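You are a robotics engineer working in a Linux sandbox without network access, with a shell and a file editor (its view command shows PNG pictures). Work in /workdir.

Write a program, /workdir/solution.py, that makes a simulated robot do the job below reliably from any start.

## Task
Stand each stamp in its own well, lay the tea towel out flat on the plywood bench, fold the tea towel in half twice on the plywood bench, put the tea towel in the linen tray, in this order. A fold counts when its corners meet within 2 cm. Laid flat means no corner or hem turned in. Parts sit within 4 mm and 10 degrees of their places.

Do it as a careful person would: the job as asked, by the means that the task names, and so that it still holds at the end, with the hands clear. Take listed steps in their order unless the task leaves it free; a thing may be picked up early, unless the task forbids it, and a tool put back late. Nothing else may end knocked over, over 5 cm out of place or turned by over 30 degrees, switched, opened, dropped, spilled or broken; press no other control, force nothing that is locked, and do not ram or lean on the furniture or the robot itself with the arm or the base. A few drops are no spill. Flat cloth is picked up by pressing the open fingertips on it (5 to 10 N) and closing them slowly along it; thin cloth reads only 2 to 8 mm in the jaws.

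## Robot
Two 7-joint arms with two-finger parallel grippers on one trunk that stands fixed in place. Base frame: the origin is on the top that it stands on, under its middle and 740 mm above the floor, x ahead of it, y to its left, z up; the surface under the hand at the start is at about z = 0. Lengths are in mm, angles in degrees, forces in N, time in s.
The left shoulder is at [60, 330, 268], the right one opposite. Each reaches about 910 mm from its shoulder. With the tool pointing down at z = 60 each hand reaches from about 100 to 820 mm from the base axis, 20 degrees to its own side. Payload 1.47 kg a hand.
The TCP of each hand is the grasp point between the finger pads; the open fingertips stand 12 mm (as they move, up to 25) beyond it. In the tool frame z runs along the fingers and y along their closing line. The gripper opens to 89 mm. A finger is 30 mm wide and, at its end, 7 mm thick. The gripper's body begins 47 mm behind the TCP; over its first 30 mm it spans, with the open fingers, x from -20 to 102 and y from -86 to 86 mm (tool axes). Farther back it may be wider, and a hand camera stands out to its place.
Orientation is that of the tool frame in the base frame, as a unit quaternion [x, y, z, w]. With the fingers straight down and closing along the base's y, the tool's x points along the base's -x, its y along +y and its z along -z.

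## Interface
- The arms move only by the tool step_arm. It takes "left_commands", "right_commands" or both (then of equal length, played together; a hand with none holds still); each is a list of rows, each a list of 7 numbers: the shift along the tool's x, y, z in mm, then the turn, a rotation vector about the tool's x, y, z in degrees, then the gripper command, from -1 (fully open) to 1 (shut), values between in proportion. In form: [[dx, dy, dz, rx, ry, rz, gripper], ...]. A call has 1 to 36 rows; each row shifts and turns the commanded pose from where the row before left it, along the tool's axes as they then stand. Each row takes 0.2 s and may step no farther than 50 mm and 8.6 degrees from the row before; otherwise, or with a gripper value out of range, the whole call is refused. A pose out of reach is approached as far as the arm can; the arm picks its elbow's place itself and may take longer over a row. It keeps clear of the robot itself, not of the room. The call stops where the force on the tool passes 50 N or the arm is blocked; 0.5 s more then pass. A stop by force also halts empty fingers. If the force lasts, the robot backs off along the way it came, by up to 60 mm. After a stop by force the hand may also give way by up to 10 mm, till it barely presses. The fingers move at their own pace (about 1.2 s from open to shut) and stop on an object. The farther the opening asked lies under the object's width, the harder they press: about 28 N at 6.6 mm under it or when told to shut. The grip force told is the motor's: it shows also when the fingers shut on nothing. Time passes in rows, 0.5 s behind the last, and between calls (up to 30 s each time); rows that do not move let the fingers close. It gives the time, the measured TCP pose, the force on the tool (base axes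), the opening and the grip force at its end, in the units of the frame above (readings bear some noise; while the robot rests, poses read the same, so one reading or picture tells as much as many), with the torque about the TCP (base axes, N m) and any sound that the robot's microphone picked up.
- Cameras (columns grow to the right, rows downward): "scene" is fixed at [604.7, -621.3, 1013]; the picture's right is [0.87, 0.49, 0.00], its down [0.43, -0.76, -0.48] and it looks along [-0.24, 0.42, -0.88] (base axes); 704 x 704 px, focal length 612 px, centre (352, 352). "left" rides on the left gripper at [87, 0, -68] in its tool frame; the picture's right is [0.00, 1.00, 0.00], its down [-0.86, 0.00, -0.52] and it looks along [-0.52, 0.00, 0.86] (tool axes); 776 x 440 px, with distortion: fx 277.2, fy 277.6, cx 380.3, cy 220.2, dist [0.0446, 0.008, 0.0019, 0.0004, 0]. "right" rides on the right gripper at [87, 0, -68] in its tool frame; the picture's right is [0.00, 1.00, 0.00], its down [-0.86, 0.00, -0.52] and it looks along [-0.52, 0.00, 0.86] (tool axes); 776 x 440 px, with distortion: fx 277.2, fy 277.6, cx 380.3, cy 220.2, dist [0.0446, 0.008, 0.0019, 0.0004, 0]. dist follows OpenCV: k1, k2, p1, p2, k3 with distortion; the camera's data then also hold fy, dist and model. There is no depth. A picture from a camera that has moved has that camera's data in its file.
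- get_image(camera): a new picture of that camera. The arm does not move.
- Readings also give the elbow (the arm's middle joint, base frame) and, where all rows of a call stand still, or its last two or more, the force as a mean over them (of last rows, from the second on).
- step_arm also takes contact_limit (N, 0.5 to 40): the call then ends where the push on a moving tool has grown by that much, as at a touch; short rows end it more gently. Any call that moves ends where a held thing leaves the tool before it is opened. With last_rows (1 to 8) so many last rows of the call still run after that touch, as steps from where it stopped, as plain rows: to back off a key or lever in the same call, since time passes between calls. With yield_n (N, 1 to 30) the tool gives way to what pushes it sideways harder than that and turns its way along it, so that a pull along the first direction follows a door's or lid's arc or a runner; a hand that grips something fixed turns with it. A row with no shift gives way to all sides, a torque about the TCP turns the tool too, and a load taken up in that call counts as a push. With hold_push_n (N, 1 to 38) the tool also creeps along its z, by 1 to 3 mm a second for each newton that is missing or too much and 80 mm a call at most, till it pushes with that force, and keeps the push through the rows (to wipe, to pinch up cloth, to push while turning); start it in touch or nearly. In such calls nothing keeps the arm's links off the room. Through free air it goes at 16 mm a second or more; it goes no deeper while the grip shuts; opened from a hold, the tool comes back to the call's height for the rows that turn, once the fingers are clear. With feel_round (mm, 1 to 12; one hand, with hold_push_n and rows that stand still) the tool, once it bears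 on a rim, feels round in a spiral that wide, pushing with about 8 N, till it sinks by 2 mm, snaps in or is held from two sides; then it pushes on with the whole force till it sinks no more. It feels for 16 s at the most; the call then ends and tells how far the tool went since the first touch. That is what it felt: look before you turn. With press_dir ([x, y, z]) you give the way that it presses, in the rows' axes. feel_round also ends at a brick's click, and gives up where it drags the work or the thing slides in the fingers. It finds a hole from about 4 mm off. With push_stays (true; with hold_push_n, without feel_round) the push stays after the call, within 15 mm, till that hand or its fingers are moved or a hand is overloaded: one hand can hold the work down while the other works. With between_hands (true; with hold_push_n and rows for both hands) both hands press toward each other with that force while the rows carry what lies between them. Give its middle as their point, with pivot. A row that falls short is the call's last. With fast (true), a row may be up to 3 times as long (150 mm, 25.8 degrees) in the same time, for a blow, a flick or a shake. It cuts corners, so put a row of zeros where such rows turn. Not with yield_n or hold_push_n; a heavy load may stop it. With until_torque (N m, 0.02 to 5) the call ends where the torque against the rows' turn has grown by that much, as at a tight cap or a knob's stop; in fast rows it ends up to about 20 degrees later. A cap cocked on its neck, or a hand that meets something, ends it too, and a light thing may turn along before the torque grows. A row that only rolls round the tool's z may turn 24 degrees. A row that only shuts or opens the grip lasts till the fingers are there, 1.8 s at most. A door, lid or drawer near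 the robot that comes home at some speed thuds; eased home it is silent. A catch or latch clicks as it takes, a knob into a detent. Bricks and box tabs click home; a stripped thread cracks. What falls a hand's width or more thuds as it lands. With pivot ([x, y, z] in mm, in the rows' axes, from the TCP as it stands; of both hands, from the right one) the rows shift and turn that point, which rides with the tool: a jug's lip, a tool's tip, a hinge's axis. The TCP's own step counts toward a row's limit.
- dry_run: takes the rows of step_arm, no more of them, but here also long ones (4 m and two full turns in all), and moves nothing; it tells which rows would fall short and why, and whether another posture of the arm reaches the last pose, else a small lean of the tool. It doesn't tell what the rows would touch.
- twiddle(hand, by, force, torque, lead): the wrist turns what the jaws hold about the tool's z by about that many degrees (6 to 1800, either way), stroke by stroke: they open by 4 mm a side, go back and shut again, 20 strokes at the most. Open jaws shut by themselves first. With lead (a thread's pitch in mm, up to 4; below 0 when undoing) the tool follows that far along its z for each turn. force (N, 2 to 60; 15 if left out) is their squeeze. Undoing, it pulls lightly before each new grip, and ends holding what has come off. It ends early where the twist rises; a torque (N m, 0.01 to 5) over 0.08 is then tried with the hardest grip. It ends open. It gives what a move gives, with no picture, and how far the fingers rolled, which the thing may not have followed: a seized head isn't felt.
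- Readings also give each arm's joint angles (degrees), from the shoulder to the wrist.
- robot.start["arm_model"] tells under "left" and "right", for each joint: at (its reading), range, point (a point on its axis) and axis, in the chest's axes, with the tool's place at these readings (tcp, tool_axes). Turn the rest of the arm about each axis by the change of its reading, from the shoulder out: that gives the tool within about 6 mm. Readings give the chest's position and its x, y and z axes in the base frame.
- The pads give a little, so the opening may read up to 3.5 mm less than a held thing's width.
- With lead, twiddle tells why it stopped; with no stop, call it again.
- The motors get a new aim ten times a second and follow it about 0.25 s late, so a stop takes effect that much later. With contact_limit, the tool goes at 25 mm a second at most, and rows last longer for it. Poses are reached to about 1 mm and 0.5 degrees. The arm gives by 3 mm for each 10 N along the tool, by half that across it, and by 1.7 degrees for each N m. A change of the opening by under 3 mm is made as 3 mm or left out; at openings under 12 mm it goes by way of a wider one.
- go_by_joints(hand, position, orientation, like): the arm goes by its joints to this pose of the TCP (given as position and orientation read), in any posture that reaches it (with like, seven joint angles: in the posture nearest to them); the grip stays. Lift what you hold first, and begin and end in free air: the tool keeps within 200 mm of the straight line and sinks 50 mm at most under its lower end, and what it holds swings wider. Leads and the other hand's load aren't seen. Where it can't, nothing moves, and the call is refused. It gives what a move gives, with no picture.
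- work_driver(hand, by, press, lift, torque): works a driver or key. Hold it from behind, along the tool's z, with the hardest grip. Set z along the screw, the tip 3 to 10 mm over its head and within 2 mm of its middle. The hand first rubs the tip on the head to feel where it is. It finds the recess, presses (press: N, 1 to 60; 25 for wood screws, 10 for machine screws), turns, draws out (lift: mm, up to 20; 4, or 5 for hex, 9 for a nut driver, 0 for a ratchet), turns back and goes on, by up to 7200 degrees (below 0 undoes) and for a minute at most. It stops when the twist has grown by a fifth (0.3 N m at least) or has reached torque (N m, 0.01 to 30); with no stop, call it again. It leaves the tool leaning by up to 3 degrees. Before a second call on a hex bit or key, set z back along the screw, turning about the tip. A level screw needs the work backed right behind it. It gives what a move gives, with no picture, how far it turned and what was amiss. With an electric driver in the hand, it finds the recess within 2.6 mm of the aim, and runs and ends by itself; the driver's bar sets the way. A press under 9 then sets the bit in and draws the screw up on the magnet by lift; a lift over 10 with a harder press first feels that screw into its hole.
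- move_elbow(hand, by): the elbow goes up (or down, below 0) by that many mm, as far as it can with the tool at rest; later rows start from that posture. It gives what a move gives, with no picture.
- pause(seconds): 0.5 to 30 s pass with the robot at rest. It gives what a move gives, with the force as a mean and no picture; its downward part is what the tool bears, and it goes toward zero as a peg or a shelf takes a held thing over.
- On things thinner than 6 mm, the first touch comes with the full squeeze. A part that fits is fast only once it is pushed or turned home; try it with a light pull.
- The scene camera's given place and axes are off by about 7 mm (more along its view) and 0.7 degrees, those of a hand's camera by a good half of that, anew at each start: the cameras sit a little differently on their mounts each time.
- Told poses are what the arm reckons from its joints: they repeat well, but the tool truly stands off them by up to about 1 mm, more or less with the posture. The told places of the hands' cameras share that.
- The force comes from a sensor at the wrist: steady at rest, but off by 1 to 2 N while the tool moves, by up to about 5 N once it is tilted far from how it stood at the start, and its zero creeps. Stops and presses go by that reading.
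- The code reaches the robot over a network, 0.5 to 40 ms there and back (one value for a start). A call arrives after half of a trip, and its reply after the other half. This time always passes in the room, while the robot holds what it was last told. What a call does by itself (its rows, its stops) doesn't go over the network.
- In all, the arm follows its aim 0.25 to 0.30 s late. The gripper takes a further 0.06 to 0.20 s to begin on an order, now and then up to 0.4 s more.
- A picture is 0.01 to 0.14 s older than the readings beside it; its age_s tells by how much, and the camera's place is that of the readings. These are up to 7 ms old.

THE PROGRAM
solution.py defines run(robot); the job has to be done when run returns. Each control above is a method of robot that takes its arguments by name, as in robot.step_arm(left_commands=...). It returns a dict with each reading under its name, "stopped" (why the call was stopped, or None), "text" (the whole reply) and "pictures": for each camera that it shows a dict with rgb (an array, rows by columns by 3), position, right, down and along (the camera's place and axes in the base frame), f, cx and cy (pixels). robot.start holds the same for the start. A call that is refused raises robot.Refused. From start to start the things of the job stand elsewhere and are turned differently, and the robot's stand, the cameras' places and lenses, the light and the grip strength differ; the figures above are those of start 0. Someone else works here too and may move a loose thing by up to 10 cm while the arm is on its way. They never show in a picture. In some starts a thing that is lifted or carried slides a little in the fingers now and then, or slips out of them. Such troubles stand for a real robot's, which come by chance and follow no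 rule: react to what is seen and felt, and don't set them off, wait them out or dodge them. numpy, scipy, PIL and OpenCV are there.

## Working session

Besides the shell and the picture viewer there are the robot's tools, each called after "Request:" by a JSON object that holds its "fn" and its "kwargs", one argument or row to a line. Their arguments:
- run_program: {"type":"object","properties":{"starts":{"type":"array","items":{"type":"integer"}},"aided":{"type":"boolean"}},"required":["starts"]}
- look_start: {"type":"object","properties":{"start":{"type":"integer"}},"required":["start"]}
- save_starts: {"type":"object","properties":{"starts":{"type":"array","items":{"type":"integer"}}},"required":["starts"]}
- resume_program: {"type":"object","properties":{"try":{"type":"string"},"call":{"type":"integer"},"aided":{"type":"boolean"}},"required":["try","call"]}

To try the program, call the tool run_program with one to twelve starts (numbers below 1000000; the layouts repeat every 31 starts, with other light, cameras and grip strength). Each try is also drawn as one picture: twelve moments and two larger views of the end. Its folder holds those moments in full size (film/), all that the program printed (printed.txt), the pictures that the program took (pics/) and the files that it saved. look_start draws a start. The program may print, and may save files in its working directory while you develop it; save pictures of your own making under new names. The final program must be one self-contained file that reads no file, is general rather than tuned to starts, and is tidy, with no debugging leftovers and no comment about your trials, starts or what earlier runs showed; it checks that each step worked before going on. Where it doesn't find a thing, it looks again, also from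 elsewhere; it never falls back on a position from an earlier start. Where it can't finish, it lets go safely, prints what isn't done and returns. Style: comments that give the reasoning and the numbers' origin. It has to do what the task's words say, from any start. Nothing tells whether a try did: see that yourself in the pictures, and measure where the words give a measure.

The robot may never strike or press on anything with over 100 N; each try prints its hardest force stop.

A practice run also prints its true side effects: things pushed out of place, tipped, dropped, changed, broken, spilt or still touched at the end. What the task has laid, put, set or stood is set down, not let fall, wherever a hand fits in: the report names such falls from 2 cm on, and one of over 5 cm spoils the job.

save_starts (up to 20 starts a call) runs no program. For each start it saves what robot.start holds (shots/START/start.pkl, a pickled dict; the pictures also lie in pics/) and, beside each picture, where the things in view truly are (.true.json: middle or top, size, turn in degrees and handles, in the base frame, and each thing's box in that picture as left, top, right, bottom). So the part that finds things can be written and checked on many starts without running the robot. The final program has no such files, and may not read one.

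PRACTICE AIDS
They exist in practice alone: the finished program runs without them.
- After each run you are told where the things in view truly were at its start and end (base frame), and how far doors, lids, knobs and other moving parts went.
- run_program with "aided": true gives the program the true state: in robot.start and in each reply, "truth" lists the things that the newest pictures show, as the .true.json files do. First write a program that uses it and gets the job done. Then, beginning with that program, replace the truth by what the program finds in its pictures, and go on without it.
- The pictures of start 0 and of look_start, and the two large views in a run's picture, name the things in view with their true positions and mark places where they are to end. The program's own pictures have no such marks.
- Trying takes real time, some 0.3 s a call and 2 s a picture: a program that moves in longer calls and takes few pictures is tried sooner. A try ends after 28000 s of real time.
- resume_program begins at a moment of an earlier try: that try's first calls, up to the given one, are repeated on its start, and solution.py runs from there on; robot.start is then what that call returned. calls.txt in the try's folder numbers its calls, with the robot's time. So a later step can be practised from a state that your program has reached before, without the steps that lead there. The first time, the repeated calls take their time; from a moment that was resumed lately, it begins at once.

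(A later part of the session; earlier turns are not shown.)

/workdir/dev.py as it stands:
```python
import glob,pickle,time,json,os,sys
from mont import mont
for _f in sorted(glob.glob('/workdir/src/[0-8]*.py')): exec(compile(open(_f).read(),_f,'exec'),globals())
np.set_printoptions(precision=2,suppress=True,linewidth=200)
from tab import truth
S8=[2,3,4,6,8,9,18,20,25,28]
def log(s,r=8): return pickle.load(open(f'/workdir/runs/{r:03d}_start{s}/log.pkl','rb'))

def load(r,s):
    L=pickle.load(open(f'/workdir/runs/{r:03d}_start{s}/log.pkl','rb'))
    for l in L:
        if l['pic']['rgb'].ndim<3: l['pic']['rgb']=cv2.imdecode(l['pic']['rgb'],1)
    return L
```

```bash
cd /workdir; ls runs | sed 's/_.*//' | uniq -c | tail -12; ls runs/028*; ls runs/028_start0 2>/dev/null | head -30; cat e5.py e6.py f5.py
```

```text
     12 019
     12 021
     12 022
     12 023
     12 024
     12 025
     12 026
     12 027
     12 028
      8 029
      1 030
     12 031
runs/028_start0:
calls.txt
film
film.png
log.pkl
notes.txt
pics
printed.txt
solution.py

runs/028_start1:
calls.txt
film
film.png
log.pkl
notes.txt
pics
printed.txt
solution.py

runs/028_start18:
calls.txt
film
film.png
log.pkl
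notes.txt
pics
printed.txt
solution.py

runs/028_start22:
calls.txt
film
film.png
log.pkl
notes.txt
pics
printed.txt
solution.py

runs/028_start26:
calls.txt
film
film.png
log.pkl
notes.txt
pics
printed.txt
solution.py

runs/028_start30:
calls.txt
film
film.png
log.pkl
notes.txt
pics
printed.txt
solution.py

runs/028_start31:
calls.txt
film
film.png
log.pkl
notes.txt
pics
printed.txt
solution.py

runs/028_start32:
calls.txt
film
film.png
log.pkl
notes.txt
pics
printed.txt
solution.py

runs/028_start36:
calls.txt
film
film.png
log.pkl
notes.txt
pics
printed.txt
solution.py

runs/028_start49:
calls.txt
film
film.png
log.pkl
notes.txt
pics
printed.txt
solution.py

runs/028_start5:
calls.txt
film
film.png
log.pkl
notes.txt
pics
printed.txt
solution.py

runs/028_start57:
calls.txt
film
film.png
log.pkl
notes.txt
pics
printed.txt
solution.py
calls.txt
film
film.png
log.pkl
notes.txt
pics
printed.txt
solution.py
from dev import *
r=int(sys.argv[1])
for s in map(int,sys.argv[2].split(',')):
    last={};prev=None
    for i,l in enumerate(load(r,s)):
        for n,t in l['truth'].items():
            if n in('tea towel',) or n.startswith('spot') or (n.endswith('stamp') and len(sys.argv)<4): continue
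            p=np.array((t.get('top') or t['centre'])[:2])
            if n in last and np.linalg.norm(p-last[n][0])>2.5: print(s,n,last[n][0],'->',p,t.get('yaw'),'between',last[n][1],(l['now']['time'],l.get('tag')))
            last[n]=p,(l['now']['time'],l.get('tag'))
from dev import *
import re
r=int(sys.argv[1])
for s in map(int,sys.argv[2].split(',')):
    L=load(r,s); b=[t for l in L for n,t in l['truth'].items() if n=='stamp board']
    F=(b[0].get('centre') or b[0]['top'])[0]+199 if b else 0
    stage=0
    for i,l in enumerate(L):
        tag=l.get('tag'); t=l['truth'].get('tea towel')
        if tag=='F1': stage=1
        if tag=='F2': stage=2
        if tag=='S': stage=0
        if t and stage==int(sys.argv[3]) and tag in sys.argv[4].split(','):
            c=np.array(t['own_corners'])-[F,0,0]
            print(s,i,tag,str(np.int32(c).tolist()).replace(' ',''))
from fake import *
import traceback
V='-p' in sys.argv
G['say']=G['note']=(print if V else lambda *a:None)
W={}
def shapes_of(sheet,marks): return np.column_stack([sheet.point(marks[:,:2]),marks[:,2],np.ones(len(marks))*1.1])
class Seen:
    def __init__(s):
        s.shapes=W['shapes'].copy();s.places=s.shapes[:,:2];s.known=np.ones(len(s.places),bool);s.shares=s.shapes[:,3];c=W['out'];s.overhangs=c[:,0].max()>W['F']-8
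        m,_,y=cv2.minAreaRect(np.float32(c));y=nearest(y,0,90);s.box=np.array(m),y,np.ptp(turned(c,-y),axis=0)
    def box_end(s,a): c=W['out'];c=c[np.argsort(-a*c[:,0])[:2]];return c[np.argsort(-c[:,1])]
    def hem(s,col): return s.box_end(1 if s.places[5*col,0]>s.places[17,0] else -1)
    def flatness(s): W['n']+=1;return 99 if W['n']<3 else 3
def put(sheet,marks,low,high): W['shapes']=shapes_of(sheet,marks);W['out']=sheet.point(np.array([low,[low[0],high[1]],high,[high[0],low[1]]],float))
sl=Cloth.slide
def slide(s,points,yaw,opening,layers,legs,marks):
    X['name']='slide%d'%layers;sl(s,points,yaw,opening,layers,legs,marks);m=np.mean(list(points.values()),0);d=np.sum(legs,0)
    W['shapes'][:,:2]=m+d[:2]+turned(W['shapes'][:,:2]-m,d[2]);W['out']=m+d[:2]+turned(W['out']-m,d[2])
Cloth.slide=slide
TowelJob.look=lambda s,ahead=390.,layers=1:(s.look_down(LEFT,np.array([ahead,s.lane]),-270,480 if layers==1 else 430),Seen())[1]
def ft(s): s.look_down(RIGHT,W['tray'][0],-90);s.tray=(W['tray'][0]+[0,s.tray_shift],*W['tray'][1:])
TowelJob.find_tray=ft
A.look=lambda s,h:None;A.force=lambda s,h:np.zeros(3)
G['whole_shapes']=lambda v,l:W['shapes'];G['snap']=lambda a,tag,c:tw_(tag);G['picture']=G['jaws']=G['order']=G['report']=lambda *a:None
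lo=TowelJob.lay_over
def lay(s,guess,lying,held,st,layers):
    X['name']='lay%d'%layers;P=s.pattern;g=Sheet(guess.middle+[5,12],guess.yaw+2,guess.face);top=sheet_through(held[0],g.point(lying[0]),1)
    W['shapes']=np.vstack([shapes_of(g,lying[1]),shapes_of(top,held[1])]);lo(s,guess,lying,held,st,layers)
    if layers==1: put(top,P.part((1,3),(-2,2)),[0,-154],[219,154])
    else: put(top,P.part((-3,-1),(-2,-1)),[-219,-154],[0,0])
    X['name']='after%d'%layers
TowelJob.lay_over=lay
def tw_(tag,**k):
    if tag=='low': X['name']='low';put(Sheet([W['F']+15-219,W['T'].lane],2,-1),PRINT,-TOWEL/2,TOWEL/2)
    if tag=='held': X['name']='held'
    if tag=='overtray': X['name']='tray'
G['tw']=tw_
TowelJob.check_tray=lambda s:s.look_down(RIGHT,s.tray[0],-90,400);G['spot_tray']=lambda v,a,b:((a,0,TRAY_SIZE),.6)
sq=TowelJob.square_up
def squ(s,seen,far,near):
    X['name']='square';k=s.pulls;d=np.array([0,[22,-22,0][k]]);r=sq(s,seen,far+d/2,near-d/2);X['name']='aftersq';return r
TowelJob.square_up=squ
st=A.step
def step(s,paths,**o):
    st(s,paths,**o)
    for h in paths: E.append(s.k[h].elbow*[1,SIDE[h],1])
A.step=step
for s in (range(31) if sys.argv[1]=='all' else map(int,sys.argv[1].split(','))):
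    E=[];t=truth(s);b=np.array(t['stamp board']['centre'][:2]);a=A();tr=t['linen tray'];X['name']='start'
    T=TowelJob(Cloth(a),[(b,0.0,BOARD_SIZE),(b-[70,0],0.0,HOLDER_SIZE)]);W.update(T=T,n=0,F=b[0]+199,tray=(np.array((tr.get('top') or tr['centre'])[:2]),nearest(tr['yaw']+90,0,180),TRAY_SIZE));T.front=W['F']
    put(Sheet([W['F']-25-219,-70],6,1),PRINT,-TOWEL/2,TOWEL/2);X['rounds']=1
    print('start',s);r=T.run();T.cloth.park(SIDE);print('   ',r,'lane',int(T.lane),'shift',round(T.tray_shift),'rows',a.rowsn,'elbow x min',int(np.min(E,0)[0]),'y max',int(np.max(E,0)[1]),'wall',b[1]+355)
```

```bash
cd /workdir; cat src_029/80_job.py | sed -n 150,400p
```

```text
    # ---- spreading

    def turn_by_corners(self):
        """Lay the towel on its other face. It is let go on the slope, still taut, so the hem falls outward."""
        stations, span = self.hang()
        back = min(X["over"], self.front - 185)
        self.cloth.carry(stations + [(self.at(back - 100, span), 165, 50, 100, 22), (self.at(back, span), 80, 48, 130, 32)], 20.0)
        snap(self.arms, "low", "scene")  #DBG
        self.arms.step({hand: [changed(self.arms.pose(hand), opening=30)] * 4 for hand in SIDE})
        self.cloth.by_corners = False
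        self.arms.go({hand: [changed(self.arms.pose(hand), back=45), changed(self.arms.pose(hand), back=45, up=70) + [25, 0, 0, 0, 0, 0, 0],
                             changed(corner_pose(hand, place, 200, 30, 40), opening=50)]
                      for hand, place in zip(SIDE, self.at(200, span + 60))}, 20.0)

    def turn_by_ridges(self, length):
        """Lift two ridges till `length` mm of towel hang free, and draw it back on over the front edge."""
        tips, bar, span = self.cloth.tips(), self.cloth.bar, self.cloth.span()
        start, turn, top = tips.mean(0), nearest(90 - bar, 0), length + 10
        way = self.at(40, 0)[0] - start
        self.cloth.lead([(pair_at(start + way * gone, bar + turn * turning, span), z) for gone, turning, z in (
            (0, 0, 40), (0.1, 0.3, top * 0.35), (0.3, 0.65, top * 0.7), (0.6, 0.9, top * 0.92), (1, 1, top))], 30.0)
        self.cloth.lead([(self.at(40, 268), top)], 5.0, contact_limit=3)  # draws out the pleats between the hands
        span, end = self.cloth.span() - 6, min(length + 22, self.front - 170)
        self.cloth.lead([(self.at(back, span), z) for back, z in (
            (-30, top), (-30, top - 5), (-30, top - 75), (80, top - 130), (end - 130, 70), (end - 40, 16), (end, 6))])
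        self.cloth.drop_ridges()

    def open_column(self, seen):
        """The two ends of a column near a short hem that lies open to view, and its number; or None.
        The second column is the better one: it leaves cloth on both sides of the fingers."""
        shown, options = seen.shares.reshape(7, 5) > 0.5, []
        for column, beside in ((0, 1), (6, 5), (1, 2), (5, 4)):
            ends = seen.places[[5 * column, 5 * column + 4]]
            if (shown[[column, beside]][:, [0, 4]].all() and np.linalg.norm(ends[0] - ends[1]) > 175
                    and ends[:, 1].max() < self.board_side - 15 and ends[:, 0].max() < self.front - 20):
                score = shown[[column, beside]].sum() + ends[:, 0].mean() / 100 + 4 * (column in (1, 5))
                options.append((score, ends + np.outer([8, -8], unit(ends[0] - ends[1])), column))
        return max(options, key=lambda option: option[0])[1:] if options else None

    def tug(self, seen, fit):
        """Draw a corner toward where it belongs, seen from the smoothest part; that opens the pleats."""
        middle, options = seen.places[seen.known].mean(0), []
        for corner in rectangle(*TOWEL):
            cell = np.where(seen.shares > 0.4, np.linalg.norm(SPOTS - corner, axis=1), np.inf).argmin()
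            place = seen.places[cell]
            pull = fit.sheet.point(SPOTS[cell]) - place if fit else 120 * unit(place - middle)
            hidden = (seen.shares[CELLS[:, 1] == CELLS[cell, 1]] < 0.5).sum()
            options.append((min(np.linalg.norm(pull), 140) + 20 * hidden - np.linalg.norm(SPOTS[cell] - corner), place, pull))
        _, place, pull = sorted(options, key=lambda option: -option[0])[self.tugs // 2 % 4]
        self.tugs += 1
        end = np.clip(place + unit(pull) * np.clip(np.linalg.norm(pull), 70, 140),
                      [150, self.lane - 170], [self.front - 40, self.board_side - 25])
        hand = LEFT if place[1] > -150 else RIGHT
        yaw = nearest(bearing(pull) + 90, easy_yaw(hand, place), 180)
        self.cloth.take_ridges({hand: place}, {hand: yaw})
        self.arms.go({hand: [tip_pose(hand, at_height(place + (end - place) * gone, z), yaw, 0)
                             for gone, z in ((0, 30), (0.3, 80), (0.8, 70), (1, 14))]}, 20.0)
        self.cloth.drop_ridges()

    def draw_back(self, seen, fit):
        """Pull a smooth towel that sticks out over the front edge back onto the bench, by its near part."""
        places = fit.places[(fit.places[:, 0] > 225) & (fit.places[:, 0] < max(fit.places[:, 0].min() + 85, 300))]
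        if len(places) < 2 or np.ptp(places[:, 1]) < 200:
            return False
        by = np.clip(fit.points(rectangle(*TOWEL))[:, 0].max() - self.front + 22, 18, 80)
        note("EXP draw back", round(by))  #DBG
        self.cloth.slide({LEFT: places[places[:, 1].argmax()], RIGHT: places[places[:, 1].argmin()]},
                         -180, 50.0, 1, [[-by, 0, 0]], seen.shapes)
        return True

    def spread(self):
        """Work on the towel till it lies flat. Returns the sighting that shows it so, and its far corners."""
        self.clear_lane()
        for _ in range(14):
            seen = self.look()
            fit = search(PRINT, seen.shapes)
            t = TRUTH.get("tea towel"); say("flat?", round(seen.flatness(), 1), fit and fit.count, seen.overhangs, t and t["lies_open"], I(arcs(self)[:, 0]))  #DBG
            if seen.overhangs and fit and fit.count > 14 and self.draw_back(seen, fit):
                continue
            column = max((0, 6), key=lambda c: np.mean([*seen.places[seen.known & (abs(CELLS[:, 0] - c) < 2), 0], 0]))
            far = seen.hem(column)
            if far is not None and np.subtract(*far)[1] > 200 and np.linalg.norm(np.subtract(*far)) > TOWEL[1] - 25:
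                if seen.flatness() < FLAT:
                    self.pattern = Pattern(seen, far, seen.hem(6 - column))
                    order(self, far, seen.hem(6 - column))  #DBG
                    return seen, far
                self.take_end(seen, far, 1)
                self.turn_by_corners()
            elif self.open_column(seen):
                ends, column = self.open_column(seen)
                self.cloth.take_ridges(*share_out(ends, self.at(380, 0)[0]))
                self.turn_by_ridges(TOWEL[0] / 2 + abs(SPOTS[5 * column, 0]) + 4)
            else:
                self.tug(seen, fit)
        raise Trouble("the tea towel couldn't be laid flat")

    # ---- folding

    def lay_over(self, guess, lying, held, side, stations, layers):
        """Lay the held end on the lying one: ahead in the first fold, back in the second. Each end is given as
        its two corners and the marks next to it; `guess` is about where the lying one is. Where the cloth isn't
        true, the held end stands to the left of the other by `side`, and is eased over on the way.

        The hands come down a roof's slope, so that the part in the air hangs straight and pulls at nothing.
        Where the corners land is settled early, when the fold forms; the hands can't change it at the end.
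        So the print is checked half-way down, and if the fold isn't right, they go up and form it anew."""
        span, leads = self.cloth.span(), np.full(2, X["lead"][layers - 1] * 1.0)
        tests = list(X["tests"][layers - 1])  #DBG
        for again in range(len(tests) + 3, -1, -1):
            fit = Fit(guess, lying[1], whole_shapes(self.arms.look(LEFT), layers))
            tw("apex", mount=self.arms.mount[LEFT])  #DBG
            if fit.count < 3:
                raise Undone("the tea towel shifted while it was folded")
            guess, corners = fit.sheet, fit.points(lying[0])
            across = unit(corners[0] - corners[1])
            onward, ends = turned(across, -90 if layers == 1 else 90), pair_at(corners.mean(0), bearing(across), span)
            note("EXP apex", fit.count, I(corners - [self.front, 0]), "true", I(near_true(self, corners, 1) - corners), "side", round(side))  #DBG
            late = X["late"]
            if tests: c, g, late = tests.pop(0); leads = c - g * side * np.array([1, -1])  #DBG

            def station(short, aside, z, *angles):
                return (ends - np.outer(short, onward) + aside * across, z, *angles)

            top = station(stations[0][0] + 28 - leads, side * late, *stations[0])
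            self.cloth.carry([top, station(stations[1][0] - leads, side * late * 0.6, *stations[1]),
                              station(stations[2][0] - leads, 0, *stations[2])], 14.0)
            shapes = whole_shapes(self.arms.look(LEFT), layers + 2)
            tw("check", mount=self.arms.mount[LEFT])  #DBG
            over = overshoot(sheet_through(held[0], corners, 1), held, shapes, onward)
            f2 = Fit(guess, lying[1][np.linalg.norm(lying[1][:, :2] - lying[0].mean(0), axis=1) < 999], shapes)  #DBG
            say("EXP lay", I(leads), late, "side", round(side), "over", over is not None and I(over), overshoot.more, "low", f2.count, f2.count > 1 and I(f2.points(lying[0]) - corners))  #DBG
            if over is None:
                over = np.zeros(2)
            if not tests and (np.abs(over).max() < X["tol"] or not again):
                break
            self.cloth.carry([station(stations[2][0] - leads, 0, *stations[2]),
                              station(stations[1][0] - leads, side * late * 0.6, *stations[1]), top], 14.0)
            mean = over.mean()
            leads = np.clip(leads - 1.2 * mean - X["skew"] * (over - mean), -15, 40)
        # The lifted hem springs on by 10 mm as it lies down.
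        self.cloth.carry([station(np.maximum(z - leads, 10) - over * (z < 50), 0, z, *angles) for z, *angles in stations[2:]], 12.0)
        snap(self.arms, "laid", "scene"); note("EXP laid", gaps())  #DBG
        self.cloth.drop_corners(20 + 2 * layers)
        snap(self.arms, "folded", "scene"); report(self, "F%d" % layers, onward, across)  #DBG

    def fold_once(self):
        """The towel is hung up by its far hem and drawn back on till half of it lies; then that hem goes ahead."""
        seen, far = self.spread()
        self.take_end(seen, far, 1)
        stations, span = self.hang()
        self.cloth.carry(stations + [(self.at(340, span), 170, 50, 80, 25)], 20.0)
        self.cloth.carry([(self.at(340, span), 170, 50, 80, 25), (self.at(275, span), 196, 55, 80, 8),
                          (self.at(236, span), *FIRST_FOLD[0])], 15.0)
        pattern = self.pattern
        side = (pattern.far - pattern.near).mean(0) @ unit(np.subtract(*pattern.near))
        self.lay_over(sheet_through(pattern.near, self.at(20, TOWEL[1]), -1), (pattern.near, pattern.part((-3, -2), (-2, 2))),
                      (pattern.far, pattern.part((1, 1), (-2, 2))), side, FIRST_FOLD, 1)

    def set_square(self, layers):
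        """Turn the folded towel, clear of the front edge, till the end to be taken faces that edge.
        Returns a sighting of it there, and the fit of its upper layer."""
        marks, middle, yaw, back = {2: (self.pattern.part((1, 3), (-2, 2)), TOWEL * [0.25, 0], 90, 205),
                                    4: (self.pattern.part((-3, -1), (-2, -1)), TOWEL / -4, 180, 150)}[layers]
        place = self.at(back, 0)[0]
        for _ in range(4):
            seen = self.look(place[0], layers)
            fit = search(marks, seen.shapes, (1,))
            if fit is None or fit.count < 0.6 * len(marks):
                raise Undone("the tea towel doesn't lie folded")
            point, turn = fit.sheet.point(middle), nearest(yaw - fit.sheet.yaw, 0)
            if abs(turn) < 15 and not seen.overhangs and np.abs(point - place).max() < 30:
                return seen, fit
            # The two fingertips stand along the longer side, or the cloth wrinkles round them.
            self.cloth.slide({RIGHT: point}, nearest(-90 - turn, easy_yaw(RIGHT, place) - turn / 2, 180), 80.0, layers,
                             [[*place - point, 0]] + [[0, 0, turn / 2]] * 2, seen.shapes)
        raise Trouble("the tea towel couldn't be turned")

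    def fold_again(self):
        """After a quarter turn the first fold lies to the right, and the far end goes back onto the near one."""
        seen, fit = self.set_square(2)
        pattern, far, near = self.pattern, seen.box_end(1), seen.box_end(-1)
        uppers = fit.points(pattern.far[::-1])
        say("EXP F1seen", I(seen.box[2]), "upper-outline", I(uppers - [far[0], near[0]]), "lengths", I(np.linalg.norm(uppers - [far[1], near[1]], axis=1)), I(np.linalg.norm(pattern.far - pattern.near, axis=1)[::-1] / 2))  #DBG
        # Both ends are counted from the first fold; then the corners, which may differ, meet on average.
        far[0] = far[1] + unit(far[0] - far[1]) * TOWEL[0] / 2
        shift = [(fit.sheet.own(near[1]) - pattern.sides[0])[0], 0]
        lying = np.array([pattern.far[0], pattern.sides[0]]) + shift
        side = (far[1] - near[1]) @ unit(np.subtract(*fit.points(lying)))
        # The towel is narrower now, and the left elbow will swing out toward the wall.
        self.lane = np.clip(self.board_side - 235, self.lane - 40, self.lane)
        motion = self.take_end(seen, far, 2)
        span = self.cloth.span() - 3
        self.cloth.carry([(self.cloth.tips(), 20, 55), (self.at(-10, span), 60, 55, 30), (self.at(25, span), 105, 55, 65),
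                          (self.at(88, span), *SECOND_FOLD[0])], 15.0)
        guess = Sheet(motion.point(fit.sheet.middle) + [15, 0], fit.sheet.yaw + motion.yaw, 1)
        self.lay_over(guess, (lying, pattern.part((1, 3), (1, 2))),
                      (np.array([pattern.near[1], pattern.sides[1]]), pattern.part((-3, -1), (-1, -1))), side, SECOND_FOLD, 2)

    # ---- into the tray

    def put_in_tray(self):
        """The packet hangs from its open end, so its layers can't slip apart. Its lower end is set
        into the near end of the tray, and the rest is laid along it."""
        seen, _ = self.set_square(4)
        say("EXP F2seen", I(seen.box[2]), gaps())  #DBG
        length = TOWEL[0] / 2 - 9
        top, end = length + TRAY_RIM + 18, length - 115
        self.find_tray()
        x, y = self.tray[0] + turned([end, 56], self.tray[1]) - SHOULDER[LEFT]  # where the left hand has to go
        self.place_tray(max(0, self.tray_shift - y - np.sqrt(LEANING_REACH ** 2 - x ** 2)), 8)
        self.take_end(seen, seen.box_end(1), 4)
        tips, span = self.cloth.tips(), self.cloth.span() - 2
        middle, yaw, _ = self.tray

        def over(ahead, z, lean, roll, tilt=None):
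            tilt = 25 * ramp(middle[0] + ahead, 330, 200) if tilt is None else tilt  # room for the elbows
            return pair_at(middle + turned([ahead, 8], yaw), yaw + 90, span), z, lean, roll, tilt, yaw

        stretch = -20 * ramp(np.linalg.norm(over(end, 0, 0, 0)[0][0] - SHOULDER[LEFT]), 740, LEANING_REACH)
        self.cloth.carry([(tips, 20, 55), (tips - [25, 0], 70, 55, 24), (tips - [85, 0], 150, 55, 48),
                          (tips - [130, 0], top, 55, 60), over(-118, top, 50, 60)], 22.0)
        for h in SIDE: picture(self.arms, h); tw("overtray", mount=self.arms.mount[h], tray=self.tray)  #DBG
        self.cloth.carry([over(-112, length + 12, 50, 60), over(-85, length - 12, 50, 60), over(end - 130, length * 0.66, 50, 60),
                          over(end - 60, 70, 45, 30, stretch * 0.7), over(end - 12, 32, 40, 0, stretch)], 14.0)
        self.cloth.carry([over(end, 15, 40, 0, stretch)], 5.0, contact_limit=4)
        snap(self.arms, "laid", "scene"); note("EXP laid", gaps())  #DBG
        self.cloth.drop_corners(26)
        self.look_down(RIGHT, middle, -90, 400); tw("T", top=0, tray=self.tray); report(self, "T", heading(yaw), heading(yaw + 90))  #DBG
        self.place_tray(0, 25)

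    def run(self):
        """Returns what isn't done, or None."""
        steps, fault = [self.fold_once, self.fold_again, self.put_in_tray], None
        for _ in range(X.get("rounds", 8)):
            try:
                while self.folds < len(steps):
                    steps[self.folds]()
                    self.folds += 1
                return None
            except Trouble as trouble:
                say("TROUBLE", self.folds, str(trouble)[:120]); snap(self.arms, "trouble", "scene")  #DBG
                fault = str(trouble)
                self.folds *= not isinstance(trouble, Undone)
                self.cloth.give_up_hold(self.at(290, 0)[0] if self.front else None)
        return fault
```

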